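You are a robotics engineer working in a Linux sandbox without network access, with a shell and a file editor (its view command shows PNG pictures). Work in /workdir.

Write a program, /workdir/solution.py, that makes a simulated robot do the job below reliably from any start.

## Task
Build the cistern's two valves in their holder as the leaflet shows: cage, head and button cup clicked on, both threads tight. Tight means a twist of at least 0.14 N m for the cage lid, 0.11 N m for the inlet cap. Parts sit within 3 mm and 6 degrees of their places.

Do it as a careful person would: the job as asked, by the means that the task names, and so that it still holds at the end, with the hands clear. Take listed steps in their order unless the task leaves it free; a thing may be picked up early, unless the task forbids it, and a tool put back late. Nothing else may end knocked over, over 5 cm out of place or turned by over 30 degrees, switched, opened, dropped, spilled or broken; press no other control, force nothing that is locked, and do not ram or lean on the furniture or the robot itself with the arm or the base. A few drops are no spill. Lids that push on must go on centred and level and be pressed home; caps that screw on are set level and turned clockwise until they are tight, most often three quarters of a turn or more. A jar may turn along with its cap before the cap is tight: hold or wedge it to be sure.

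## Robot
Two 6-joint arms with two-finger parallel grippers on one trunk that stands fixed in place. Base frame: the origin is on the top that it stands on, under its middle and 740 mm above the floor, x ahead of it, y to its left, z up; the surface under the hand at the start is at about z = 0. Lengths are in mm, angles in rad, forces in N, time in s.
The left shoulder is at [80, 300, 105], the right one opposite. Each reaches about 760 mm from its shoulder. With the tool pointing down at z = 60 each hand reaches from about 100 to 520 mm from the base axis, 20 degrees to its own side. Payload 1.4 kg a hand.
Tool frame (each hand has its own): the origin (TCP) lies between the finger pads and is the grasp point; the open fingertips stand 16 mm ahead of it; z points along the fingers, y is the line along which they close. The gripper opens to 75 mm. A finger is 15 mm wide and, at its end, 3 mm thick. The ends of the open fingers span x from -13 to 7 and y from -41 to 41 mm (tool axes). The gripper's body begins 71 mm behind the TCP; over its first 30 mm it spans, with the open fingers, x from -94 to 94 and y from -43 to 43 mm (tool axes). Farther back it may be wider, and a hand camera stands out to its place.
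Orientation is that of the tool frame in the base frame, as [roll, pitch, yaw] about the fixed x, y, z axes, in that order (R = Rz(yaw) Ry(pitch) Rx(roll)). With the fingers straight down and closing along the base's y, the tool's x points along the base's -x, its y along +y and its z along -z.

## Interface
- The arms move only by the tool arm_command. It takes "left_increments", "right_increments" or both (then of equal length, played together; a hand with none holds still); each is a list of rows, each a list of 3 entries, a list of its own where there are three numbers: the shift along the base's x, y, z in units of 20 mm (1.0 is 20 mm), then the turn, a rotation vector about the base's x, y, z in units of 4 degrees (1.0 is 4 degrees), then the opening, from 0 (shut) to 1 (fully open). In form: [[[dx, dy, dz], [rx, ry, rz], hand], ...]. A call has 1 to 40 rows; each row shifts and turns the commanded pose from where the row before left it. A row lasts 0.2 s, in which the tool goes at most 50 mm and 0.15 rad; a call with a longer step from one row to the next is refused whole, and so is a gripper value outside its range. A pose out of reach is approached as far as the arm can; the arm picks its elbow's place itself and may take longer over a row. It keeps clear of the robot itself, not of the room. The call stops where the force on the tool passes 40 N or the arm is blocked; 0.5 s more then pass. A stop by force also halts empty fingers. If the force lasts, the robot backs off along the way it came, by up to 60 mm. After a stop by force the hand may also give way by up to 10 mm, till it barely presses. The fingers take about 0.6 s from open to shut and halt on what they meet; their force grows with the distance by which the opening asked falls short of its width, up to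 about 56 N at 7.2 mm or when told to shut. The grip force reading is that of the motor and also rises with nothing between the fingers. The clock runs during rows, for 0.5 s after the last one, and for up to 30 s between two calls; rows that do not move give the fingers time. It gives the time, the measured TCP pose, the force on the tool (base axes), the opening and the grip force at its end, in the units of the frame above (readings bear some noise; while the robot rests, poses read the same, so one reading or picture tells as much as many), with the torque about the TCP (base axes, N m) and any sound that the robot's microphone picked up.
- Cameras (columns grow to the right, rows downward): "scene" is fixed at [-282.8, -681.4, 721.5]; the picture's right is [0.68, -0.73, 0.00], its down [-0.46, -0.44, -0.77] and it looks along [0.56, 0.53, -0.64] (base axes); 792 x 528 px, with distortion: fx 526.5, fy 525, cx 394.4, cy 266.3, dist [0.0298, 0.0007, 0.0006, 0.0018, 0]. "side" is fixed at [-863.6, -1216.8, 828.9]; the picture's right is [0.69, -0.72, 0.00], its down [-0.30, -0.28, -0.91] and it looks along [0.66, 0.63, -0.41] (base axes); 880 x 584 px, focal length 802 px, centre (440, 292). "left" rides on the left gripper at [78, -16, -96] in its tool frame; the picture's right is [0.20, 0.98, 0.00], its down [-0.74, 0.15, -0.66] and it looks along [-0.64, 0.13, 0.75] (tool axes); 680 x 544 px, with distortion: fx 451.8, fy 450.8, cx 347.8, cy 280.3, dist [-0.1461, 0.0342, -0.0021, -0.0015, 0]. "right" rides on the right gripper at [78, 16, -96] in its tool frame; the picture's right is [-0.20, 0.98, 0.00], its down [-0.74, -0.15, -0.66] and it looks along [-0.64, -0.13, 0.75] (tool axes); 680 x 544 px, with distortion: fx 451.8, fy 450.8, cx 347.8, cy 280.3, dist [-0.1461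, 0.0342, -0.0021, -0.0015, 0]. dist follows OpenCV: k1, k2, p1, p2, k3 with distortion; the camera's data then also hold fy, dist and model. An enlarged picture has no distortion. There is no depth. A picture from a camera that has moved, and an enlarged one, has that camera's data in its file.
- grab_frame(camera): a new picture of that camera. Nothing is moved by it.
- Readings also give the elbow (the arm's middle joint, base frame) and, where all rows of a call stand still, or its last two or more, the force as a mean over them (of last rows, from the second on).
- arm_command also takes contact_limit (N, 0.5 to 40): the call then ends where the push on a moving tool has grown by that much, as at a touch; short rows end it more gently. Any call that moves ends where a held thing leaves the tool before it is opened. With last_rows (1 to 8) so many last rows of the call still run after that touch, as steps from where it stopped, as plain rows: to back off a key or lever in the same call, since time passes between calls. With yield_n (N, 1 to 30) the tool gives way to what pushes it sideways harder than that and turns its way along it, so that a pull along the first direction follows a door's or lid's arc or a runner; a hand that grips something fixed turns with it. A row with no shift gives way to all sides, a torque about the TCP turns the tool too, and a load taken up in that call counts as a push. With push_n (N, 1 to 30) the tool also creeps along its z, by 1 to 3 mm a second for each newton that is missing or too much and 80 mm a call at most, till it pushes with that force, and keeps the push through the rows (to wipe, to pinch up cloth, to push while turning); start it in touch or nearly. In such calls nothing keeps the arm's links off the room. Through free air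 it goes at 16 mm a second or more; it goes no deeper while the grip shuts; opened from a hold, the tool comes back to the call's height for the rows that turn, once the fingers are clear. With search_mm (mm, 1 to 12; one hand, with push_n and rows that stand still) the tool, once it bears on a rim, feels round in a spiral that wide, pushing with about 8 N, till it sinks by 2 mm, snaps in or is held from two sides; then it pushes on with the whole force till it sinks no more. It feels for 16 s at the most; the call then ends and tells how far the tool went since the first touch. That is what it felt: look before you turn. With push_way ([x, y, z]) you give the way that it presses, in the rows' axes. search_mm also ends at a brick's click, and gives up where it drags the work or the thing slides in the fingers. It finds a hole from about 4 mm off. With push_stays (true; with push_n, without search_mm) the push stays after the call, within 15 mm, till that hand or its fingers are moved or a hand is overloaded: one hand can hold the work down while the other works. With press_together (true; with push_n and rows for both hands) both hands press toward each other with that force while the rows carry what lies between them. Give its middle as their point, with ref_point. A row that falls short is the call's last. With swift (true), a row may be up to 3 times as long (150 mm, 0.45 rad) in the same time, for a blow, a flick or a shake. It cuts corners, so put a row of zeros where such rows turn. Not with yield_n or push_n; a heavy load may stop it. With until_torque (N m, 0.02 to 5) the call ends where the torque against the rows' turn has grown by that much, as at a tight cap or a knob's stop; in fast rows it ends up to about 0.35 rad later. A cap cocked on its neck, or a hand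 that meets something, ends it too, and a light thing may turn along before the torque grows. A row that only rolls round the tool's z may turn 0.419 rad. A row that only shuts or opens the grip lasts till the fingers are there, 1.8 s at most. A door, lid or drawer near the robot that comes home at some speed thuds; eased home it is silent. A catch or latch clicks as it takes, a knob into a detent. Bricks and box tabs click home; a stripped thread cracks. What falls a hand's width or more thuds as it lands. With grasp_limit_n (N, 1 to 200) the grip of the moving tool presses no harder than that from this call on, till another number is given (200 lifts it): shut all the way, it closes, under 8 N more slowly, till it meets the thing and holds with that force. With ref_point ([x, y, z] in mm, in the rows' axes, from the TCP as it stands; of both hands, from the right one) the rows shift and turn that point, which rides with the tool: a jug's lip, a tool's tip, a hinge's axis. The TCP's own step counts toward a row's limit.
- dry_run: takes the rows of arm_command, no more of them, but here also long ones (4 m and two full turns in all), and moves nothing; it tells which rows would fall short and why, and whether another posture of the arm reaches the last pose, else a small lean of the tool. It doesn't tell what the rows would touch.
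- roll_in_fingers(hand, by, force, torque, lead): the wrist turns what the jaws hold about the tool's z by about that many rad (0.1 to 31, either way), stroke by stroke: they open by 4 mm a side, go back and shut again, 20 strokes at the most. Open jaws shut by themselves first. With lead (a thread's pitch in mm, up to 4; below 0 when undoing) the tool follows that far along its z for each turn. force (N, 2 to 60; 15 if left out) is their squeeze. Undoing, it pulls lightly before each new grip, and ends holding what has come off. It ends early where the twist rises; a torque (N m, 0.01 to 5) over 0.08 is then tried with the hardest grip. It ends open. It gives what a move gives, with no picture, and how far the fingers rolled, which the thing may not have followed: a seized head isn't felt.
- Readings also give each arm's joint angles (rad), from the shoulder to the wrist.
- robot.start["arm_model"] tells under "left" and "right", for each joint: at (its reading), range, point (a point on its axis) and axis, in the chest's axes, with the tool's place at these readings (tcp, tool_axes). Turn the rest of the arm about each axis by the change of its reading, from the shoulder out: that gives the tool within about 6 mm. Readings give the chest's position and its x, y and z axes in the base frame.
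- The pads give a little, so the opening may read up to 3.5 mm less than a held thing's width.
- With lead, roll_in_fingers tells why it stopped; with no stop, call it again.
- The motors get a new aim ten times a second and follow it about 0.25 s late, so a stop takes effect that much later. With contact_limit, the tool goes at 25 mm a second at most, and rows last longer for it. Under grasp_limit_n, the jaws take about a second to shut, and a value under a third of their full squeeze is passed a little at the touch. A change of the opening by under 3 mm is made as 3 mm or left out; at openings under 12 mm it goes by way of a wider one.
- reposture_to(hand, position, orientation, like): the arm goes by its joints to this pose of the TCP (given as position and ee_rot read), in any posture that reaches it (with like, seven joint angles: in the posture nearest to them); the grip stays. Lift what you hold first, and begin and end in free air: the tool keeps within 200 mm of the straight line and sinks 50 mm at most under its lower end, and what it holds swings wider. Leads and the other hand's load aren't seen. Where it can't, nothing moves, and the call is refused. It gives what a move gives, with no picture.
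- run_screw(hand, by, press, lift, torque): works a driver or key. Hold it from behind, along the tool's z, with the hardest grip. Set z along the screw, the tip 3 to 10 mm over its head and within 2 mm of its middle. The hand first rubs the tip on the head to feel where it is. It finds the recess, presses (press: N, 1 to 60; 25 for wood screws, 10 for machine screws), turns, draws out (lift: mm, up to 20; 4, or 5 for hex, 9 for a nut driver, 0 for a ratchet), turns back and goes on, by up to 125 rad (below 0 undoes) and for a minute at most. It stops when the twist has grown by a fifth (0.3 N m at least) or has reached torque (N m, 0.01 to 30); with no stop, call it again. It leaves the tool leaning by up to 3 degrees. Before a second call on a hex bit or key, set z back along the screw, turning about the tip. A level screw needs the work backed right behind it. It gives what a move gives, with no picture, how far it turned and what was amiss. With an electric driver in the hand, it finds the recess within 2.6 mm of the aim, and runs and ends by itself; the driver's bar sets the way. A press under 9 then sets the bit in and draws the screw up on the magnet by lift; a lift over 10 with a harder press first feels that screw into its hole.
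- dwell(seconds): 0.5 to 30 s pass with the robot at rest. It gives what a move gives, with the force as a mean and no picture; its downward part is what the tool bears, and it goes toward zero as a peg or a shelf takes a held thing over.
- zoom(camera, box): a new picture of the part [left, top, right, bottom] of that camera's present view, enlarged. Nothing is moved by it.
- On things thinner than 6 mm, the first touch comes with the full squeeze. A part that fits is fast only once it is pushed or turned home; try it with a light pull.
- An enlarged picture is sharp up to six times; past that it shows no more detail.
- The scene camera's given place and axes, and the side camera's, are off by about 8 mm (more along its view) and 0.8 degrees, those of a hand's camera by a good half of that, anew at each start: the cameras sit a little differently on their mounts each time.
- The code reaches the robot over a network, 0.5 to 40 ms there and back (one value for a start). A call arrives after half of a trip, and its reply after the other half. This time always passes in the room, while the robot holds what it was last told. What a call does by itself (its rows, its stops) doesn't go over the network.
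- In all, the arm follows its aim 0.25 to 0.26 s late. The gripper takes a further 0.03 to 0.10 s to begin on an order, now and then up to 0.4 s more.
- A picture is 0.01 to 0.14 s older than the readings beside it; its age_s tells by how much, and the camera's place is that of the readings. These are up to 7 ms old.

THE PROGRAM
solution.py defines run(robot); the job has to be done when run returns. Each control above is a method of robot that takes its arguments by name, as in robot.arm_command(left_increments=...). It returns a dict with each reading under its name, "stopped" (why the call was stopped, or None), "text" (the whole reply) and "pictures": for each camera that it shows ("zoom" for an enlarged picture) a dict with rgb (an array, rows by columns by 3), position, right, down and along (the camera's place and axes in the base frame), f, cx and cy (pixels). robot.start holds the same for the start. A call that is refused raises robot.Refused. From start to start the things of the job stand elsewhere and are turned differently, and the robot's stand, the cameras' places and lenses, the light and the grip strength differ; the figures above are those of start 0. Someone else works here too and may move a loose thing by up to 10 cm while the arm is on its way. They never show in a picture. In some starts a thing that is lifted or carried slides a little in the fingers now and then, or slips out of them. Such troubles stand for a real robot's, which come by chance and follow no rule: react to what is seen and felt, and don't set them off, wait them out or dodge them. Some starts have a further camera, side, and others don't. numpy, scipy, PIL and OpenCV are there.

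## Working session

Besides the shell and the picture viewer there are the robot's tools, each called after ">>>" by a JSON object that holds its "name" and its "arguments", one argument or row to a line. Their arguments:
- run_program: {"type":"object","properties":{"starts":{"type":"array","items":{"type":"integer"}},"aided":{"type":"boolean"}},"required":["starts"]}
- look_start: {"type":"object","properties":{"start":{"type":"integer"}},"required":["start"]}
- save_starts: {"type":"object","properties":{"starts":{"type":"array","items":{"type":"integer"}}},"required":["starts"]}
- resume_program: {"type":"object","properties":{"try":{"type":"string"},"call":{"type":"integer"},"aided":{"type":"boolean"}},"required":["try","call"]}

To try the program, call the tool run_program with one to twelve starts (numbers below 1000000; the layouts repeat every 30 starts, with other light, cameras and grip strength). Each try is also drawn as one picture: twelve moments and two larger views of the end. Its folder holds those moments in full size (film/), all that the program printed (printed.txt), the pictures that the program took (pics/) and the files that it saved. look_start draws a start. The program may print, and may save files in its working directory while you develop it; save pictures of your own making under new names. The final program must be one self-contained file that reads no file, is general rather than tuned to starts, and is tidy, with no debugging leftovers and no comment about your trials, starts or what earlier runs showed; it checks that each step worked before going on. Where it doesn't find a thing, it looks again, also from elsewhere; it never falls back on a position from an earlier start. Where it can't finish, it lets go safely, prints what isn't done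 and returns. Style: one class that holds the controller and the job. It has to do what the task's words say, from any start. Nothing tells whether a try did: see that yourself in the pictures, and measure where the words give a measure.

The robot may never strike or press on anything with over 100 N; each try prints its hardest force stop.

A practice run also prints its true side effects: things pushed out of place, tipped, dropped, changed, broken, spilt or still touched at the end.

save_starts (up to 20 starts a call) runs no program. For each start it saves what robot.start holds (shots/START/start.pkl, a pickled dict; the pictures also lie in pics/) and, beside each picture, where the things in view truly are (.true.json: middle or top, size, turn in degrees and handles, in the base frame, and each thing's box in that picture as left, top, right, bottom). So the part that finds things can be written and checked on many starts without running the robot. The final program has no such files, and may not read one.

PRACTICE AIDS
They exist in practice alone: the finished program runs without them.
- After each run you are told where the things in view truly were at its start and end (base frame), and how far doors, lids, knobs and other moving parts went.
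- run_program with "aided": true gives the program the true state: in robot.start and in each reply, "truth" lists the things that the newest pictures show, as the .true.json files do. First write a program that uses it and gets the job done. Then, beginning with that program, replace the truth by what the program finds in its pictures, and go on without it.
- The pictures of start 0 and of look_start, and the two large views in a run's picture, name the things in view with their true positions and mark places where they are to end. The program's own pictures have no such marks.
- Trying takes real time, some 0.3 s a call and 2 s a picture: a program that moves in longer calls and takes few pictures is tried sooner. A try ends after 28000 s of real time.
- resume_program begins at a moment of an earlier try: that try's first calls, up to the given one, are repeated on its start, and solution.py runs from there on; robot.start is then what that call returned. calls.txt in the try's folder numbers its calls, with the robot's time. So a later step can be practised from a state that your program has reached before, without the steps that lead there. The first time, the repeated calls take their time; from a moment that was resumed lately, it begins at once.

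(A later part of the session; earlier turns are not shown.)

```bash
cd /workdir; cat src/3_more.py src/4_core.py
```

```text
def quality(fit):
    """How well a fit matches, from 0 to 1."""
    colour = fit.filled * (1 - .6 * fit.spilled)
    return (.6 * fit.rim + .4 * fit.creases) * min(1, .4 + colour) * min(1, 1.3 - .1 * fit.strain)


def coverage(cameras, points):
    """How well each pose of a hand's camera shows each point on the table, past the shut fingers."""
    x, y, z = np.moveaxis(apply(np.float32(inverse(cameras)), points).astype(np.float32), -1, 0)
    far = np.sqrt(x * x + y * y + z * z)
    within = (abs(x) < .65 * z) & (y > -.52 * z) & (y < .3 * z) & (abs(x) > (y + .25 * z) * .6)
    return within * np.clip((540 - far) / 160, 0, 1) * np.clip(cameras[:, 2, 3:] / far * 5 - 2, 0, 1)


# ---------------------------------------------------------------- room to move

@lru_cache(None)
def hand_spheres(hand):
    """Spheres that cover a shut gripper: middle (tool frame), radius, how many times the fingertips' room they need,
    and their share of the opening."""
    spheres = [(-82, side * 14, -56, 13, 3, side / 2) for side in (-1, 1)]
    for z in (13, 8.5, 3, -4, -12, -22, -34, -47):
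        front, back, inner, outer = (np.interp(-z, -FINGER[:, 0], FINGER[:, k]) for k in range(1, 5))
        radius = (outer - inner) / 2
        spheres += [(x, side * (inner + radius), z, radius + .2, 1 - min(z, 0) / 25, side / 2) for side in (-1, 1)
                    for x in np.linspace(back + radius, front - radius, int((front - back) / (2 * radius + 2.5)) + 2)]
    spheres += [(x, y, -79, 20, 3, 0) for x in (-80, -57, -34, -12) for y in (-30, -10, 10, 30)]
    side = 16 if hand == 'right' else -16
    spheres += [(x, side, -112 + (x + 15) / 6, 12, 3, 0) for x in (10, 30, 50)] + [(80, side, -99, 20, 3, 0)]
    return np.array(spheres + [(-TCP_OFFSET, 0, z, 33, 4, 0) for z in (-105, -135)])


# The same for the frames at the shoulder, the elbow and the wrist's first joint.
ARM_SPHERES = [np.array([(0, 0, z, 45, 5, 0) for z in (130, 175, 220, 264)]),
               np.array([(-58 * (1 - u), 0, 14 + 238 * u, 42, 5, 0) for u in np.linspace(0, 1, 7)]),
               np.array([(0, 0, 35, 42, 5, 0), (0, 0, WRIST, 42, 5, 0), (-52, 0, WRIST, 38, 5, 0)])]


@lru_cache(None)
def drums(name):
    """A round part as a few full cylinders: bottom, top and radius."""
    rows = [[0, PEG_LENGTH, PEGS[name] * 1.41]] if name in PEGS else []
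    for bottom, top, _, radius in shape(name).tubes:
        if rows and abs(radius - rows[-1][2]) < 2.5:
            rows[-1][1:] = top, max(radius, rows[-1][2])
        else:
            rows.append([bottom, top, radius])
    return rows


@lru_cache(None)
def part_spheres(name):
    spheres = []
    for bottom, top, radius in drums(name):
        size = min(radius, max((top - bottom) / 2, 7), 14)
        ring = circle(radius - size, 0)[:, :2] if radius > size + 2 else np.zeros((1, 2))
        levels = np.linspace(bottom + size, top - size, int((top - bottom) / size)) if top - bottom > 2.2 * size else [
            (bottom + top) / 2]
        spheres += [(*p, z, size * 1.15, 1, 0) for p in ring[::len(ring) // 8 + 1] for z in levels]
    return np.array(spheres)


def solid(pose, half_x, half_y, bottom, top, radius=0):
    """A box along the pose's z axis, grown sideways by a radius; with no width it is a cylinder."""
    return pose @ shift(0, 0, (bottom + top) / 2), (half_x, half_y, (top - bottom) / 2, radius)


def solids_of(name, pose):
    if name in GASKETS:
        bottom, top, inner, outer = shape(name).tubes[0]
        return [solid(pose @ shift(p[:3]), 0, 0, 0, shape(name).height, (outer - inner) / 2)
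                for p in circle((inner + outer) / 2, 0)[::5]]
    if name in PARTS:
        return [solid(pose, 0, 0, *drum) for drum in drums(name)]
    return [solid(pose @ shift(x, y, 0), half_x, half_y, z - half_z, z + half_z)
            for x, y, z, half_x, half_y, half_z in shape(name).boxes]


# The arms' feet and the pole between them.
STAND = [solid(shift(-5, 0, 0), 0, 0, 0, 110, 55), solid(shift(-5, 0, 60) @ turn('y', -.32), 0, 0, 0, 600, 32),
         solid(shift(-100, 0, 0), 0, 0, 560, 760, 110), solid(shift(-400, 0, 0), 150, 1200, 0, 900),
         *[solid(shift(base), *size) for base in ARM_BASE.values() for size in ((0, 0, 0, 150, 48), (36, 102, 0, 5))]]


def pack(solids):
    poses, sizes = (np.array(column, np.float32) for column in zip(*solids))
    return poses[:, :3, 3], poses[:, :3, :3], sizes, np.hypot(norm(sizes[:, :2]) + sizes[:, 3], sizes[:, 2])


def sphere_gaps(centres, radii, room, horizon=35, table=True):
    """For each sphere, its distance from the table or the nearest of the packed solids, up to the horizon."""
    middles, axes, sizes, reach = room
    flat, radii = centres.reshape(-1, 3).astype(np.float32), np.broadcast_to(radii, centres.shape[:-1]).ravel()
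    squared = (flat ** 2).sum(1)[:, None] - 2 * flat @ middles.T + (middles ** 2).sum(1)
    i, j = np.nonzero(squared < (reach + np.float32(radii + horizon)[:, None]) ** 2)
    x, y, z = (abs(np.einsum('nk,nkl->nl', flat[i] - middles[j], axes[j])) - sizes[j, :3]).T

    def combined(a, b):
        return np.hypot(np.maximum(a, 0), np.maximum(b, 0)) + np.minimum(np.maximum(a, b), 0)

    distance = flat[:, 2] + (0 if table else 1000)
    np.minimum.at(distance, i, combined(combined(x, y) - sizes[j, 3], z))
    return np.minimum(distance - radii, horizon).reshape(centres.shape[:-1])


def travel_distance(a, b):
    """About how far, in mm, the hand's farthest corner goes between two postures (joints, and perhaps opening)."""
    return norm((a - b) * (450, 450, 400, 270, 200, 130, .5)[:np.shape(a)[-1]])


def find_path(gap, start, goal, margin, rng):
    """Postures from start to goal whose straight links keep the margin, or less near cramped ends; None if none is
    found. Two trees grow towards each other, and the path is then shortened."""
    ends = gap(np.array([start, goal])) - 1

    def reach(a, b):
        qs = np.linspace(a, b, int(travel_distance(a, b) / 12) + 2)
        near = [end + .12 * travel_distance(qs, q) for end, q in zip(ends, (start, goal))]
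        blocked = np.flatnonzero(gap(qs) < np.minimum(np.minimum(*near), margin))
        return (qs[max(blocked[0] - 2, 0)], False) if len(blocked) else (b, True)

    def grow(tree, target):
        branch = min(tree, key=lambda path: travel_distance(path[-1], target))
        tip, arrived = reach(branch[-1], target)
        if arrived or travel_distance(tip, branch[-1]) > 15:
            tree.append(branch + [tip])
        return tree[-1], arrived

    if reach(start, goal)[1]:
        return [start, goal]
    trees = [[start]], [[goal]]
    for i in range(300):
        target = start + rng.uniform() * (goal - start)
        target[:6] = np.clip(rng.normal(target[:6], min(.25 + i / 100, .9)), JOINT_MIN + .08, JOINT_MAX - .08)
        own, _ = grow(trees[i % 2], target)
        other, met = grow(trees[1 - i % 2], own[-1])
        if met:
            path = (own + other[-2::-1])[::-1 if i % 2 else 1]
            break
    else:
        return None
    for _ in range(12):
        i, j = sorted(rng.choice(len(path) - 1, 2, replace=False))
        a, b = (path[k] + rng.uniform() * (path[k + 1] - path[k]) for k in (i, j))
        if reach(a, b)[1]:
            path[i + 1:j + 1] = [a, b]
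    short = [0]
    while short[-1] < len(path) - 1:
        short.append(next(k for k in range(len(path) - 1, short[-1], -1)
                          if k == short[-1] + 1 or reach(path[short[-1]], path[k])[1]))
    return [path[k] for k in short]


# ---------------------------------------------------------------- ways to hold a part

SPINS = np.radians(np.arange(0, 360, 15))
LIFT, ABOVE = 45, 25        # a part is lifted this far, and carried to this far above where it meets its place
RELEASE = 11                # the fingers open by this much to let go


def clockwise_room(free):
    """For each spin, how many steps of SPINS it can be turned clockwise through free ones (8 at most)."""
    return np.cumprod([np.roll(free, k, -1) for k in range(1, 9)], 0).sum(0)


def grip_spans(name, height):
    """Where the fingers can close on a part at that height: middle and width, across its axis."""
    inner, outer = next((inner, outer) for _, top, inner, outer in shape(name).tubes if height < top)
    return [(side * (inner + outer) / 2, outer - inner) for side in (-1, 1)] if name in GASKETS else [(0, 2 * outer)]


def pad_point(name):
    """Where a part's axis passes between the fingers: low parts are taken with the very tips."""
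    tall = shape(name).height > 35.5 and name != 'inlet head'
    return np.array((2.5, 0, 12.3) if name in GASKETS else (-2, 0, 4) if tall else (1, 0, 10))


@lru_cache(None)
def grasps(name):
    """The kinds of hold on a part: the tool's poses in its frame for all spins about its axis, and a cost for each."""
    kinds = []
    for rank, height in enumerate(STEPS[name].holds):
        for tilt in np.radians([-120, -105, -90, -75, -60, -45, -30, -15, 0, 15, 25, 35, 45, 55, 65, 75, 90, 105, 120]):
            for middle, width in grip_spans(name, height):
                tools = turn('z', SPINS) @ shift(0, middle, height) @ leaning(0, tilt) @ shift(-pad_point(name))
                kinds.append((tools, [width], .3 * rank + .6 * (abs(tilt) - .25) ** 2 + .8 * (tilt < 0)))
    return SimpleNamespace(**dict(zip(('tools', 'width', 'cost'), map(np.array, zip(*kinds)))))


class Setback(Exception):
    """Something went otherwise than planned; the step can be tried again."""


class ValveBuilder:
    """The controller and the job."""

    def __init__(self, robot):
        self.robot, self.reading = robot, dict(robot.start)
        self.rng = np.random.default_rng(0)
        self.aim = {hand: self.posture(hand) for hand in HANDS}         # the joint angles last asked for
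        self.lead = {hand: np.zeros(6) for hand in HANDS}               # by how much they must pass those wanted
        self.opening = {hand: FULL_OPENING for hand in HANDS}
        self.errors = {hand: np.zeros(len(ARM_ERRORS)) for hand in HANDS}
        self.play = {hand: np.zeros(6) for hand in HANDS}
        self.table = {hand: np.array(TABLE_HUE) for hand in HANDS}
        self.watching = {hand: None for hand in HANDS}                  # the shot of a hand that watches the holder
        self.held = None
        self.shots, self.things, self.sightings, self.glimpses = [], [], [], []
        self.known, self.last_seen, self.built, self.leaflet = {}, {}, [], None
        self.stated_mount, self.mount, self.viewpoints = {}, {}, {}
        for hand in HANDS:
            view = make_view(robot.start['pictures'][hand], self.table[hand])
            self.stated_mount[hand] = inverse(view.pose) @ self.read_pose(hand)
            self.mount[hand], _ = fit_fingers(view, self.stated_mount[hand], self.width(hand))
            self.viewpoints[hand] = self.sample_viewpoints(hand)

    # ------------------------------------------------------------ moving

    def call(self, control, **arguments):
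        reply = getattr(self.robot, control)(**arguments)
        self.reading.update(reply)
        return reply

    def read_pose(self, hand):
        return twist([*Rotation.from_euler('xyz', self.reading[hand + '_ee_rot']).as_rotvec(),
                      *self.reading[hand + '_position']])

    def posture(self, hand):
        return joints(hand, self.read_pose(hand))

    def width(self, hand):
        return self.reading[hand + '_width']

    def load(self, hand):
        return self.held if self.held and self.held.hand == hand else None

    def tool(self, hand):
        """Where the tool truly is."""
        return changed(true_pose(hand, self.posture(hand), self.errors[hand]), self.play[hand])

    def held_pose(self):
        return self.tool(self.held.hand) @ self.held.grip

    def posture_for(self, hand, pose):
        q = true_joints(hand, changed(pose, -self.play[hand]), self.errors[hand])
        if joint_margin(q).min() < .01:
            raise Setback('the place is out of reach')
        return q

    def send(self, hand, aims, pace=1., openings=None, **options):
        """Takes the joints' aims through the given ones, in rows that are short enough."""
        rows, self.watching[hand] = [], None
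        for aim, opening in zip(aims, [self.opening[hand]] * len(aims) if openings is None else openings):
            poses = forward(hand, np.linspace(self.aim[hand], aim, 11))
            steps = change(poses[:-1], poses[1:])
            count = int(10 * max(norm(steps[:, 3:]).max() / 36, norm(steps[:, :3]).max() / .13) / pace) + 1
            poses = forward(hand, np.linspace(self.aim[hand], aim, count + 1))
            widths = opening + np.fix(np.linspace(self.opening[hand] - opening, 0, count + 1)[1:] / 10) * 10
            rows += [[(step[3:] / 20).tolist(), (np.degrees(step[:3]) / 4).tolist(), float(width / FULL_OPENING)]
                     for step, width in zip(change(poses[:-1], poses[1:]), widths)]
            self.aim[hand], self.opening[hand] = aim, opening
        for i in range(0, len(rows), 40):
            reply = self.call('arm_command', **{hand + '_increments': rows[i:i + 40]}, **options)
            if reply['stopped']:
                self.aim[hand], self.lead[hand] = self.posture(hand), np.zeros(6)
                raise Setback(reply['stopped'])

    def glide(self, hand, pose, pace=.4):
        """Moves the tool in a straight line."""
        start = self.tool(hand)
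        way = change(start, pose)
        count = int(max(norm(way[3:]) / 34, norm(way[:3]) / .12) / pace) + 1
        postures = self.posture_for(hand, changed(start, way * np.linspace(0, 1, count + 1)[1:, None]))
        self.send(hand, postures + self.lead[hand] + FRICTION * np.tanh((postures - self.posture(hand)) / .004))

    def settle(self, hand, pose, within=1., point=(0, 0, 0)):
        """Corrects the aim until the tool, judged at that point of it, rests close enough to the pose."""
        goal = self.posture_for(hand, pose)
        for _ in range(5):
            off, short = change(self.tool(hand) @ shift(point), pose @ shift(point)), goal - self.posture(hand)
            if norm(off[3:] * (1, 1, .7)) < within and norm(off[:3]) < .015:
                break
            self.lead[hand] = np.clip(self.lead[hand] + .45 * short, -.035, .035)
            self.send(hand, [goal + self.lead[hand] + FRICTION * np.tanh(short / .004)])

    def press(self, hand, poses, force, point, pace=.3):
        """Takes the tool through the poses, its soft joints bent so that the point of it presses down."""
        q = self.posture_for(hand, poses)
        self.send(hand, q + self.lead[hand] + bend(hand, q, (0, 0, -force), point), pace)

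    def set_opening(self, hand, opening, **options):
        self.opening[hand] = opening
        self.send(hand, [self.aim[hand]] * 2, **options)

    def spheres(self, hand, q, opening, load=None):
        """The middles of the spheres that cover an arm and its load, the table of them, and the arm's frames."""
        frames, own = true_links(hand, q, self.errors[hand]), hand_spheres(hand)
        if load:
            part = part_spheres(load.name)
            own = np.r_[own, np.c_[apply(load.grip, part[:, :3]), part[:, 3:]]]
        middles = [apply(frames[-1], own[:, :3] + np.multiply.outer(opening, own[:, 5:] * (0, 1, 0)))]
        middles += [apply(frame, arm[:, :3]) for frame, arm in zip(frames, ARM_SPHERES)]
        return np.concatenate(middles, -2), np.vstack([own, *ARM_SPHERES]), frames

    def gap(self, hand, q, opening, room, load=None, weighted=False):
        """The room that the arm has in each posture; if weighted, relative to what each of its parts needs."""
        middles, table, (shoulder, _, _, wrist, _) = self.spheres(hand, q, opening, load)
        gaps = sphere_gaps(middles, table[:, 3], room)
        own = slice(len(table) - sum(map(len, ARM_SPHERES)))
        near = apply(inverse(shoulder), middles[:, own])
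        near[..., 2] -= np.clip(near[..., 2], 0, UPPER_ARM)
        gaps[:, own] = np.minimum(gaps[:, own], norm(near) - table[own, 3] - 45)
        ahead = ((wrist[:, :2, 3] - ARM_BASE[hand][:2]) * np.c_[np.cos(q[:, 0]), np.sin(q[:, 0])]).sum(1)
        return np.minimum((gaps / table[:, 4] if weighted else gaps).min(1), ahead - 40)

    def arm_solids(self, hand, q):
        shoulder, elbow, pitch, _, tool = true_links(hand, q, self.errors[hand])
        return [solid(shoulder, 0, 0, 0, 330, 58), solid(elbow @ shift(-28, 0, 0), 28, 0, -55, 300, 52),
                solid(pitch @ shift(-25, 0, 0), 25, 0, 0, 125, 52), solid(tool, 80, 40, -180, -45, 30),
                solid(tool @ shift(-25, 0, 0), 30, 45, -45, 25, 15)]

    def scenery(self, skip=None):
        """Everything that a hand must keep off, as solids, but for the other arm."""
        things = [*self.known.values(), *self.last_seen.values()]
        solids = STAND + [s for thing in things if thing.name != skip for s in solids_of(thing.name, thing.pose)]
        if 'holder' not in self.known:
            return solids + [solid(shift(670, 0, 0), 200, 1200, 0, 900)]
        holder = self.known['holder'].pose
        solids += [solid(holder @ shift(600, 0, 0), 200, 1500, 0, 900), solid(holder @ shift(0, 900, 0), 900, 200, 0, 320)]
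        if self.leaflet:
            front = holder @ self.leaflet.place @ turn('y', LEAFLET_LEAN)
            return solids + [solid(front @ shift(70, 0, 0), 74, LEAFLET_WIDTH / 2 + 10, -80, LEAFLET_HEIGHT + 10)]
        return solids + [solid(holder @ shift(100, 0, 0) @ turn('y', LEAFLET_LEAN) @ shift(100, 0, 0), 100, 320, -80, 320)]

    def room(self, hand, extra=()):
        other = other_hand(hand)
        carried = solids_of(self.held.name, self.held_pose()) if self.load(other) else []
        return pack(self.scenery() + self.arm_solids(other, self.posture(other)) + carried + list(extra))

    def travel(self, hand, goal, opening=None, extra=()):
        """Moves the arm to a posture on a path that keeps off everything known."""
        room, load = self.room(hand, extra), self.load(hand)
        start = np.r_[self.posture(hand), self.width(hand)]
        goal = np.r_[goal, start[6] if opening is None else opening]

        def gap(q):
            return self.gap(hand, q[:, :6], q[:, 6], room, load)

        if gap(goal[None])[0] < 0:
            raise Setback('the place to go to is taken')
        path = find_path(gap, start, goal, 20, self.rng) or find_path(gap, start, goal, 10, self.rng)
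        if not path:
            raise Setback('there is no free path')
        path = np.repeat(path[1:], 2, 0)
        self.play[hand], self.lead[hand] = np.zeros(6), self.lead[hand] / 2
        self.send(hand, path[:, :6] + self.lead[hand], .8 if load else 1, None if opening is None else path[:, 6])
```

```bash
cd /workdir; cat src/5_see.py
```

```text
    # ------------------------------------------------------------ seeing

    def take_view(self, hand, around=None):
        """A new picture of that hand's camera, placed by the arm's present calibration. With 'around', it is the
        enlarged surroundings of that point as a watching hand sees them."""
        if around is None:
            picture = self.call('grab_frame', camera=hand)['pictures'][hand]
        else:
            picture = self.call('zoom', camera=hand, box=self.zoom_box(hand, around))['pictures']['zoom']
        view = make_view(picture, self.table[hand])
        self.table[hand] = view.table
        view.shot = self.watching[hand] or SimpleNamespace(hand=hand, q=joints(hand, view.pose @ self.stated_mount[hand]),
                                                           play=self.play[hand], index=None)
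        mask = finger_mask(view, self.mount[hand], self.width(hand))
        (x0, y0), (x1, y1) = project(view, apply(self.mount[hand], [(6, -30, -56), (6, 30, -56)]))
        rows, columns = np.ogrid[:mask.shape[0], :mask.shape[1]]
        mask[rows > y0 + (columns - x0) * (y1 - y0) / (x1 - x0)] = 1
        view.fingers = cv2.dilate(mask, np.ones((int(view.f / 50),) * 2, np.uint8)) > 0
        other = other_hand(hand)
        middles, table, frames = self.spheres(other, self.posture(other), self.width(other))
        view.arm = np.c_[apply(self.tool(other) @ inverse(frames[-1]), middles), table[:, 3]]
        self.place_view(view)
        return view

    def zoom_box(self, hand, point):
        lens = self.robot.start['pictures'][hand]
        x, y, z = apply(self.mount[hand] @ inverse(self.tool(hand)), point)
        squared = (x * x + y * y) / (z * z)
        scale = lens['f'] / z * (1 + lens['dist'][0] * squared + lens['dist'][1] * squared ** 2)
        size = np.array(lens['rgb'].shape[1::-1])
        half = size / 2 * np.clip(.28 * lens['f'] / z, 1 / 6, .9)
        middle = np.clip(np.array([x, y]) * scale + (lens['cx'], lens['cy']), half, size - half)
        return [int(edge) for edge in np.r_[middle - half, middle + half]]

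    def place_view(self, view):
        shot = view.shot
        view.tool = changed(true_pose(shot.hand, shot.q, self.errors[shot.hand]), shot.play)
        view.pose = view.tool @ inverse(self.mount[shot.hand])

    def add_thing(self, name, pose, sigma):
        """Notes a thing at a new place; sigma tells how far it may be from there (base axes, about its middle)."""
        thing = SimpleNamespace(name=name, pose=pose, prior=pose, sigma=np.array(sigma, float), index=len(self.things),
                                hits=0, misses=0, quality=0)
        self.things.append(thing)
        return thing

    def note(self, view, thing, relative, offset, spread):
        """Keeps a measurement of a thing's pose in the camera's frame; offset and spread are about its middle."""
        if view.shot.index is None:
            view.shot.index = len(self.shots)
            self.shots.append(view.shot)
        self.sightings.append((view.shot.index, thing.index, relative @ shift(shape(thing.name).middle), offset,
                               np.linalg.inv(np.linalg.cholesky(spread))))

    def add_sighting(self, view, thing, fit):
        model = shape(thing.name)
        carry = adjoint(shift(model.middle))
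        spread = np.linalg.inv(carry.T @ fit.information @ carry * .5 + np.diag([1e-2] * 3 + [1e-6] * 3))
        floor = np.diag([(.15 / max(model.radius, model.height / 2)) ** 2] * 3 + [.15 ** 2] * 3)
        sight = inverse(fit.relative)[:3, 3] - model.middle
        floor[3:, 3:] += np.outer(sight, sight) * ((.5 if thing.name in SOFT else .15) / model.radius) ** 2
        self.note(view, thing, fit.relative, spread @ carry.T @ fit.pull * .5, spread + floor)
        thing.hits, thing.misses, thing.quality = thing.hits + 1, 0, max(thing.quality, quality(fit))

    def adjust(self, view):
        """Brings the arms' errors and the things' poses into best agreement with all sightings so far."""
        shot, thing, seen, offset, whiten = (np.array(column) for column in zip(*self.sightings))
        side = np.array([HANDS.index(s.hand) for s in self.shots])
        q, count, size = np.array([s.q for s in self.shots]), len(shot), len(ARM_ERRORS)
        middles = shift([shape(t.name).middle for t in self.things])
        period = np.array([shape(t.name).period for t in self.things])[thing]
        mounts = inverse(np.array([self.mount[hand] for hand in HANDS]))[side[shot]]
        sigma = np.r_[ARM_ERRORS, ARM_ERRORS, np.ravel([t.sigma for t in self.things]), np.tile(PLAY, len(q))]

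        def spread_over(values, columns, total):
            return sparse.bsr_matrix((values, columns, np.arange(count + 1)), shape=(6 * count, total * values.shape[2]))

        for _ in range(4):
            tools = np.zeros((size + 1, len(q), 4, 4))
            for i, hand in enumerate(HANDS):
                varied = self.errors[hand] + np.r_[np.zeros((1, size)), np.diag(ARM_ERRORS) * .01]
                tools[:, side == i] = true_pose(hand, q[side == i], varied[:, None])
            by_error = np.moveaxis(change(tools[:1], tools[1:]), 0, -1) / (ARM_ERRORS * .01)
            play = np.array([s.play for s in self.shots])
            poses = np.array([t.pose for t in self.things]) @ middles
            tool = changed(tools[0], play)[shot]
            back = inverse(tool @ mounts @ seen)
            d = back @ poses[thing]
            spin = np.where(period, wrap(np.arctan2(d[:, 1, 0], d[:, 0, 0]), period + 1e-9), offset[:, 2])
            residual = (whiten @ (np.c_[-d[:, 1, 2], d[:, 0, 2], spin, d[:, :3, 3]] - offset)[..., None])[..., 0]
            weight = 1 / np.sqrt(1 + (residual ** 2).sum(1) / 20)
            by_thing, by_tool = (whiten * weight[:, None, None] @ adjoint(back @ shift(p[:, :3, 3]))
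                                 for p in (poses[thing], tool))
            jacobian = sparse.hstack([spread_over(-by_tool @ by_error[shot], side[shot], 2),
                                      spread_over(by_thing, thing, len(self.things)),
                                      spread_over(-by_tool, shot, len(q))]).tocsr() @ sparse.diags(sigma)
            moved = change(np.array([t.prior for t in self.things]) @ middles, poses)
            state = np.r_[self.errors['left'], self.errors['right'], moved.ravel(), play.ravel()] / sigma
            step = sigma * spsolve((jacobian.T @ jacobian + sparse.identity(len(sigma))).tocsc(),
                                   -jacobian.T @ (residual * weight[:, None]).ravel() - state)
            for i, hand in enumerate(HANDS):
                self.errors[hand] = self.errors[hand] + step[i * size:(i + 1) * size]
            step = step[2 * size:].reshape(-1, 6)
            for t, pose in zip(self.things, changed(poses, step[:len(poses)]) @ inverse(middles)):
                t.pose = pose if shape(t.name).period else unspun(pose, t.prior)
            for s, e in zip(self.shots, step[len(poses):]):
                s.play = s.play + e
            if norm(step[:, 3:]).max() < .6:
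                break
        self.play[view.shot.hand] = view.shot.play
        self.place_view(view)

    def obstacles(self):
        """The things that can hide others."""
        things = list(self.known.values())
        if self.held:
            things.append(SimpleNamespace(name=self.held.name, pose=self.held_pose()))
        if self.leaflet:
            things.append(SimpleNamespace(name='leaflet', pose=self.known['holder'].pose @ self.leaflet.place
                                          @ turn('y', LEAFLET_LEAN)))
        return things

    def doubt(self, view):
        """How far off, in mm, a known thing may appear in that picture."""
        if view.shot.index is not None:
            return 4
        return 5 + 30 / (1 + sum(s.hand == view.shot.hand for s in self.shots)) ** 1.5

    def fit_near(self, view, name, pose, doubt, loose=False):
        tilt = .2 if loose else .015 + doubt / 800
        sigma = (tilt, tilt, .2 if loose or shape(name).period else tilt, doubt, doubt, 8 if loose else doubt / 2)
        return fit_shape(view, name, pose, shift(apply(pose, shape(name).middle)), sigma, self.obstacles())

    def track(self, view, thing):
        """Fits a known thing where it is expected."""
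        name, pose, model, doubt = thing.name, thing.pose, shape(thing.name), self.doubt(view)
        points = apply(inverse(view.pose) @ pose, model.edges[::9, :3])
        within = (abs(project(view, points) - view.centre) < view.centre).all(1)
        if not (within & (points[:, 2] > 60) & (points[:, 2] < 1.3 * view.f)).any():
            return None
        if doubt > 6:
            steps = np.mgrid[-doubt:doubt + .1:2, -doubt:doubt + .1:2].reshape(2, -1).T
            poses = shift(steps @ view.pose[:3, :2].T) @ pose
            score = rank_poses(view, name, poses, np.where(view.fingers, np.nan, colour_map(view, model.colour)))
            pose = poses[(score - .003 * norm(steps)).argmax()]
        return self.fit_near(view, name, pose, doubt)

    def follow(self, view):
        """Measures the known things anew; gives the fits, good or bad, by name."""
        fits, waiting = {}, list(self.known.values())
        for needed in (FOUND, TRACKED)[self.doubt(view) < 6:]:
            count = len(self.sightings)
            for thing in waiting:
                fits[thing.name] = fit = self.track(view, thing)
                if fit and quality(fit) >= needed:
                    self.add_sighting(view, thing, fit)
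            waiting = [thing for thing in waiting if fits[thing.name] and quality(fits[thing.name]) < needed]
            if len(self.sightings) > count:
                self.adjust(view)
        return {name: fit for name, fit in fits.items() if fit}

    def forget(self, name):
        """A thing is no longer where it was; the place is still kept off until it is found again."""
        self.last_seen[name] = self.known.pop(name)

    def missing(self):
        return [name for name in ('holder', *BLOCKS, *PARTS)
                if name not in self.known and not (self.held and self.held.name == name)]

    def observe(self, hand):
        """Takes a picture, measures the known things in it anew and searches it for the missing ones."""
        view = self.take_view(hand)
        view.fits = self.follow(view)
        for name, fit in view.fits.items():
            if fit.share > .7 and quality(fit) < .35 and name not in ('holder', *self.built):
                self.known[name].misses += 1 + (fit.filled < .15)
                if self.known[name].misses > 1:
                    self.forget(name)
        if not self.held:
            for group in (['holder'], BLOCKS, PARTS):
                self.search(view, [name for name in self.missing() if name in group])
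        return view

    def proposals(self, view, name, match, state, level):
        """The poses, resting on a level face, that best explain the matching pixels."""
        model, rest = shape(name), shift(0, 0, level) @ rests(name)[state]
        big = model.colour == 'wood' or state == 'lying' and model.height > 60
        pixels = np.mgrid[0:match.shape[1]:8 if big else 4, 0:match.shape[0]:8 if big else 4].reshape(2, -1).T
        size = int(min(model.radius, 12 if big else 30) * 2.5)
        pixels = pixels[cv2.blur(np.nan_to_num(match), (size, size))[pixels[:, 1], pixels[:, 0]] > (.4 if big else .1)]
        rays = np.c_[(pixels - view.centre) / view.f, np.ones(len(pixels))] @ view.pose[:3, :3].T
        depth = (apply(rest, model.middle)[2] - view.pose[2, 3]) / np.minimum(rays[:, 2], -1e-6)
        spots = (view.pose[:3, 3] + rays * depth[:, None])[(depth > 80) & (depth < 600)] * (1, 1, 0)
        spots = spots[self.on_table(spots)]
        cells = np.rint(spots / (12 if name == 'holder' else 5 if big else 2))
        spots = spots[np.unique(cells @ (1e4, 1, 0), return_index=True)[1]]
        angles = np.radians(np.arange(-70, 71, 5) if name == 'holder' else np.arange(0, 90, 10) if name in BLOCKS
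                            else np.arange(0, 360, 7.5 if big else 20) if state == 'lying' else [0])
        poses = (shift(spots[::len(spots) * len(angles) // 30000 + 1])[:, None] @ (turn('z', angles) @ rest)).reshape(-1, 4, 4)
        score = rank_poses(view, name, poses, match) if len(poses) else np.zeros(1)
        for _ in range(3):
            if score.max() < .3:
                break
            pose = poses[score.argmax()]
            middle = apply(pose, model.middle)
            score[(norm(apply(poses, model.middle) - middle) < model.radius) & (poses[:, :3, 2] @ pose[:3, 2] > 0)] = 0
            if big:
                x, y, angle = np.mgrid[-8:8.1:2, -8:8.1:2, -.08:.081:.02].reshape(3, -1)
                nearby = shift(middle) @ shift(x, y, 0) @ turn('z', angle) @ shift(-middle) @ pose
                pose = nearby[rank_poses(view, name, nearby, match).argmax()]
            yield pose

    def on_table(self, spots):
        """Which spots lie where the job's things can be."""
        ok = (spots[:, 0] > -20) & (spots[:, 0] < 900) & (abs(spots[:, 1]) < 850)
        if 'holder' in self.known:
            spots = apply(inverse(self.known['holder'].pose), spots)
            ok &= (abs(spots[:, 1]) < 620) & (spots[:, 0] > -480) & (spots[:, 0] < 300)
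        if self.leaflet:
            x, y, _ = apply(inverse(self.leaflet.place), spots).T
            ok &= (x < 5) | (abs(y) > LEAFLET_WIDTH / 2)
        return ok

    def search(self, view, names):
        """Looks for things whose place is not known and notes those that match well."""
        unknown = view.fingers.astype(np.uint8)
        for thing in self.known.values():
            points = apply(inverse(view.pose) @ thing.pose, shape(thing.name).edges[::5, :3])
            if points[:, 2].min() > 30 and (thing.name in PARTS or set(names) & set(BLOCKS)):
                cv2.fillConvexPoly(unknown, np.int32(cv2.convexHull(np.float32(project(view, points)))), 1)
        fits = []
        for name in names:
            match = colour_map(view, shape(name).colour) * (1 - unknown)
            if name != 'holder':            # floor, wall and furniture are broader than any part
                small = cv2.resize(np.uint8(match > .5), None, fx=.25, fy=.25, interpolation=cv2.INTER_NEAREST)
                broad = cv2.morphologyEx(small, cv2.MORPH_OPEN, np.ones((45, 45), np.uint8), borderValue=0)
                match *= 1 - cv2.resize(broad, match.shape[::-1], interpolation=cv2.INTER_NEAREST)
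            if match.sum() < 150:
                continue
            match = np.where(unknown, np.float32('nan'), match)
            for state in ('upright', 'lying')[:1 + (shape(name).height > 100)]:
                for pose in self.proposals(view, name, match, state, 0):
                    fit = self.fit_near(view, name, pose, self.doubt(view), state == 'lying')
                    if fit and name in PEGS:
                        turned = [self.fit_near(view, name, fit.pose @ turn('z', a), 5, state == 'lying')
                                  for a in np.radians([22, 45, 68])]
                        fit = max(filter(None, [fit, *turned]), key=lambda f: f.rim + f.creases)
                    if fit:
                        fit.state, fit.level = state, 0
                        fits.append(fit)
        taken = []
        for fit in sorted(fits, key=lambda f: -quality(f) - .001 * shape(f.name).height):
            hull = cv2.convexHull(np.float32(fit.uv))
            if quality(fit) * min(1, .5 + fit.share) < FOUND or fit.free < .25 or fit.name in self.known or any(
                    cv2.intersectConvexConvex(hull, other)[0] > .6 * cv2.contourArea(hull) for other in taken):
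                continue
            taken.append(hull)
            self.known[fit.name] = thing = self.add_thing(fit.name, fit.pose, LOOSE if fit.state == 'lying' else STANDING)
            self.last_seen.pop(fit.name, None)
            if fit.state != 'lying':
                rest = shift(0, 0, fit.level) @ rests(fit.name)[fit.state]
                spin = fit.pose @ inverse(rest)
                thing.prior = shift(apply(fit.pose, shape(fit.name).middle) * (1, 1, 0)) @ turn(
                    'z', np.arctan2(spin[1, 0], spin[0, 0])) @ rest
            self.add_sighting(view, thing, fit)
        if taken:
            self.adjust(view)

    def seen_bare(self, points):
        """For points on the table: has a picture of the survey shown the bare table there?"""
        bare = np.zeros(len(points), bool)
        for glimpse in self.glimpses:
            self.place_view(glimpse)
            near = apply(inverse(glimpse.pose), points)
            bare |= pixels_at(glimpse.bare, project(glimpse, near), False) & (near[:, 2] > 30) & (norm(near) < 650)
        return bare

    def find_leaflet(self):
        """Places the leaflet behind the holder by the outline that its foot leaves on the bare table."""
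        cells = np.mgrid[40:340:4, -400:400:4, 0:1].reshape(3, -1).T
        bare = self.seen_bare(apply(self.known['holder'].pose, cells)).reshape(75, 200)
        x, y, angle = np.mgrid[112:225:4, -108:109:6, -.21:.211:.03].reshape(3, -1)
        places, score = shift(x, y, 0) @ turn('z', angle), 0
        for inward, weight in ((-7, 1), (7, -2)):
            half = LEAFLET_WIDTH / 2 - inward
            foot = [(inward, y, 0) for y in np.linspace(-half, half, 22)]
            foot += [(x, side * half, 0) for x in (12, 22, 32, 42) for side in (-1, 1)]
            i, j = np.moveaxis(np.rint((apply(places, foot)[..., :2] - (40, -400)) / 4).astype(int), -1, 0)
            score = score + weight * bare[np.clip(i, 0, 74), j].mean(1)
        likely = places[score > score.max() - .05]
        if score.max() > .5 and np.ptp(likely[:, 0, 3]) < 17 and np.ptp(likely[:, 1, 3]) < 25:
            self.leaflet = SimpleNamespace(place=shift(likely[:, :3, 3].mean(0)) @ turn('z', likely[:, 1, 0].mean()))

    def grip_frame(self):
        """The frame at the pads that IN_HAND refers to, in the tool's frame."""
        frame, axis = shift(pad_point(self.held.name)), unit(self.held.grip[:3, 2] * (1, 0, 1))
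        frame[:3, :3] = np.c_[np.cross((0, 1, 0), axis), (0, 1, 0), axis]
        return frame

    def measure_held(self, watch=None):
        """Measures the held part in the fingers and against the things around it; the other hand's camera helps
        where it watches that point."""
        held, other = self.held, other_hand(self.held.hand)
        view = self.observe(held.hand)
        frame = view.tool @ self.grip_frame()
        narrowed = min(1, (self.width(held.hand) + .5) / held.width) if held.name in SOFT else 1
        squash = view.tool @ np.diag([1, narrowed, 1, 1]) @ inverse(view.tool)

        def fit_from(moves):
            fits = [fit_shape(view, held.name, frame @ twist(move) @ inverse(frame) @ view.tool @ held.grip, frame,
                              IN_HAND, self.obstacles(), squash=squash) for move in moves]
            return max(filter(None, fits), key=quality, default=None)

        fit = fit_from([np.zeros(6)])
        if not fit or quality(fit) < FOUND:
            slid = fit_from([(0, a, 0, x, 0, z) for a in (-.2, 0, .2) for x in (-5, 0, 5) for z in (-10, -5, 0, 5, 10)])
            if slid and quality(slid) > max(TRACKED, quality(fit) + .1 if fit else 0):
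                fit, held.grip = slid, inverse(view.tool) @ slid.pose
        thing = self.add_thing(held.name, view.tool @ held.grip, (1, 1, 1, 100, 100, 100))
        carry = adjoint(inverse(held.grip @ shift(shape(held.name).middle)) @ self.grip_frame())
        self.note(view, thing, self.mount[held.hand] @ held.grip, np.zeros(6), carry * np.square(IN_HAND) @ carry.T)
        view.fits[held.name] = fit
        if fit and quality(fit) >= TRACKED:
            self.add_sighting(view, thing, fit)
        self.adjust(view)
        held.grip = inverse(view.tool) @ thing.pose
        if watch is not None and self.watching[other]:
            side = self.watch(other, watch)
            side.fits[held.name] = fit = fit_shape(side, held.name, thing.pose, shift(thing.pose[:3, 3]),
                                                   (.04, .04, .08, 3, 3, 3), self.obstacles(), 4, squash)
            if fit and quality(fit) >= TRACKED:
                self.add_sighting(side, thing, fit)
                self.adjust(side)
            self.play[held.hand] = view.shot.play
            self.place_view(view)
            held.grip = inverse(view.tool) @ thing.pose
        return thing

    # ------------------------------------------------------------ looking around

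    def sample_viewpoints(self, hand):
        """Postures in which the camera looks down on the table, the camera's poses and the hand's lowest point."""
        q = self.rng.uniform((-1.9, -1.2, .7, -1.4, -1.25, -1.92), (1.9, 1.2, 2.9, 1.4, 1.25, 1.92), (40000, 6))
        tools = forward(hand, q)
        cameras = tools @ inverse(self.mount[hand])
        corners = apply(tools, [(0, 0, 15), (95, 0, -96), (-100, -50, -70), (-100, 50, -70)])
        keep = (corners[..., 2].min(1) > 70) & (cameras[:, 2, 3] < 500) & (cameras[:, 2, 2] < -.25) & (cameras[:, 0, 3] > 30)
        return SimpleNamespace(q=q[keep], cameras=cameras[keep], low=corners[keep, :, 2].min(1))

    def take_post(self, hand, cost, keep_off=(), on_the_way=()):
        """Goes to the viewpoint of the lowest cost that has room and a free path."""
        q, room, tried = self.viewpoints[hand].q, self.room(hand, keep_off), 0
        order = np.argsort(cost)[:np.isfinite(cost).sum()]
        for first in range(0, len(order), 200):
            some = q[order[first:first + 200]]
            for goal in some[self.gap(hand, some, np.full(len(some), 4), room) > 22][:2]:
                try:
                    return self.travel(hand, goal, 4, on_the_way)
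                except Setback:
                    tried += 1
                    if tried > 4:
                        raise
        raise Setback('there is no free place to look from')

    def survey(self, needed, views, focus=None):
        """Looks over the table, first around the focus, until the needed things are found or all of it has been
        seen. Meanwhile the hands stay higher than any part that is still missing."""
        cells = np.mgrid[0:800:35, -840:841:35, 10:11].reshape(3, -1).T.astype(float)
        cells = cells[np.minimum(*(norm(cells - base) for base in ARM_BASE.values())) < 780]
        unseen = np.ones(len(cells)) if focus is None else .05 + 4 * np.exp(-(norm((cells - focus)[:, :2]) / 150) ** 2)
        for _ in range(views):
            missing = self.missing()
            if self.leaflet and not set(needed) & set(missing):
                return
            weight = unseen * self.on_table(cells)
            if 'holder' not in self.known:
                weight *= .2 + (abs(cells[:, 0] - 400) < 120)
            elif not self.leaflet:
                x, y, _ = apply(inverse(self.known['holder'].pose), cells).T
                weight += .3 * (abs(x - 150) < 60) * (abs(y) < 300)
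            height = max(shape(name).height for name in ['holder', *missing]) + 2
            costs = {}
            for hand in HANDS:
                pool = self.viewpoints[hand]
                some = self.rng.permutation(np.flatnonzero(pool.low > height + 22))[:1200]
                costs[hand] = np.full(len(pool.q), np.inf)
                costs[hand][some] = (-coverage(pool.cameras[some], cells[weight > 0]) @ weight[weight > 0]
                                     / (1 + travel_distance(pool.q[some], self.posture(hand)) / 2000))
            hand = min(HANDS, key=lambda h: np.sort(costs[h])[10] * (1 + self.rng.uniform(0, .3)))
            slab = [solid(shift(500, 0, 0), 370, 1000, 0, height)]
            above = self.gap(hand, self.posture(hand)[None], [self.width(hand)], pack(slab))[0] > 0
            self.take_post(hand, costs[hand], slab, slab * int(above))
            view = self.observe(hand)
            unseen *= 1 - coverage(view.pose[None], cells)[0] * np.where(hidden(view, cells, self.obstacles()), .4, .85)
            if not self.leaflet:
                bare = cv2.blur(colour_map(view, 'table') * (abs(view.light) < .7), (5, 5)) > .7
                self.glimpses.append(SimpleNamespace(shot=view.shot, f=view.f, centre=view.centre, bare=bare & ~view.fingers))
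                if 'holder' in self.known:
                    self.find_leaflet()

    def make_way(self, hand, tools, spot, radius=25):
        """Has the other hand wait clear of this one at those tool poses, where it sees a circle around the spot past
        this hand at the first of them, and from another side than this hand's camera."""
        idle, postures = other_hand(hand), true_joints(hand, np.array(tools), self.errors[hand])
        keep_off = [s for q in postures for s in self.arm_solids(hand, q)]
        pool = self.viewpoints[idle]
        cameras = np.r_[pool.cameras, [self.tool(idle) @ inverse(self.mount[idle])]]
        x, y, z = apply(inverse(cameras), spot).T
        sight, far = unit(cameras[:, :3, 3] - spot), norm(cameras[:, :3, 3] - spot)
        cost = 20 * (np.maximum(abs(x / z) - .45, 0) + np.maximum(abs(y / z + .3) - .15, 0)) + 100 * (z < 0)
        cost += 8 * (sight[:, 2] - .45) ** 2 + np.maximum(abs(far - 320) - 70, 0) / 80
        cost += 1.5 * (sight @ unit(apply(tools[0] @ inverse(self.mount[hand]), (0, 0, 0)) - spot)) ** 2
        cost += np.maximum(norm(cameras[:, :2, 3] - ARM_BASE[idle][:2]) - 250, 0) / 200
        cost[:-1] += np.maximum(240 - pool.low, 0) / 100
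        some = np.r_[np.argsort(cost[:-1])[:600], -1]
        middles, table, _ = self.spheres(hand, postures[0], self.width(hand))
        stacks = [np.c_[apply(self.known[name].pose, part_spheres(name)[:, :3]), part_spheres(name)[:, 3]]
                  for name in self.built if norm(self.known[name].pose[:2, 3] - spot[:2]) > 60]
        shade = behind_spheres(cameras[some, :3, 3], spot + circle(radius, 0)[::int(radius / 2) + 1, :3],
                               np.vstack([np.c_[middles, table[:, 3]], *stacks]))
        cost += 8
        cost[some] += 8 * (shade.mean(1) - 1)
        clear = self.gap(idle, self.posture(idle)[None], [self.width(idle)], pack(keep_off))[0] > 20
        if not (self.watching[idle] and clear and cost[-1] < np.sort(cost)[10] + 1):
            self.take_post(idle, cost[:-1], keep_off)
            self.send(idle, [self.aim[idle]] * 2)
            self.watching[idle] = self.observe(idle).shot

    def watch(self, hand, spot):
        """Measures the known things in an enlarged picture that a watching hand takes of a spot."""
        view = self.take_view(hand, spot)
        view.fits = self.follow(view)
        return view
```

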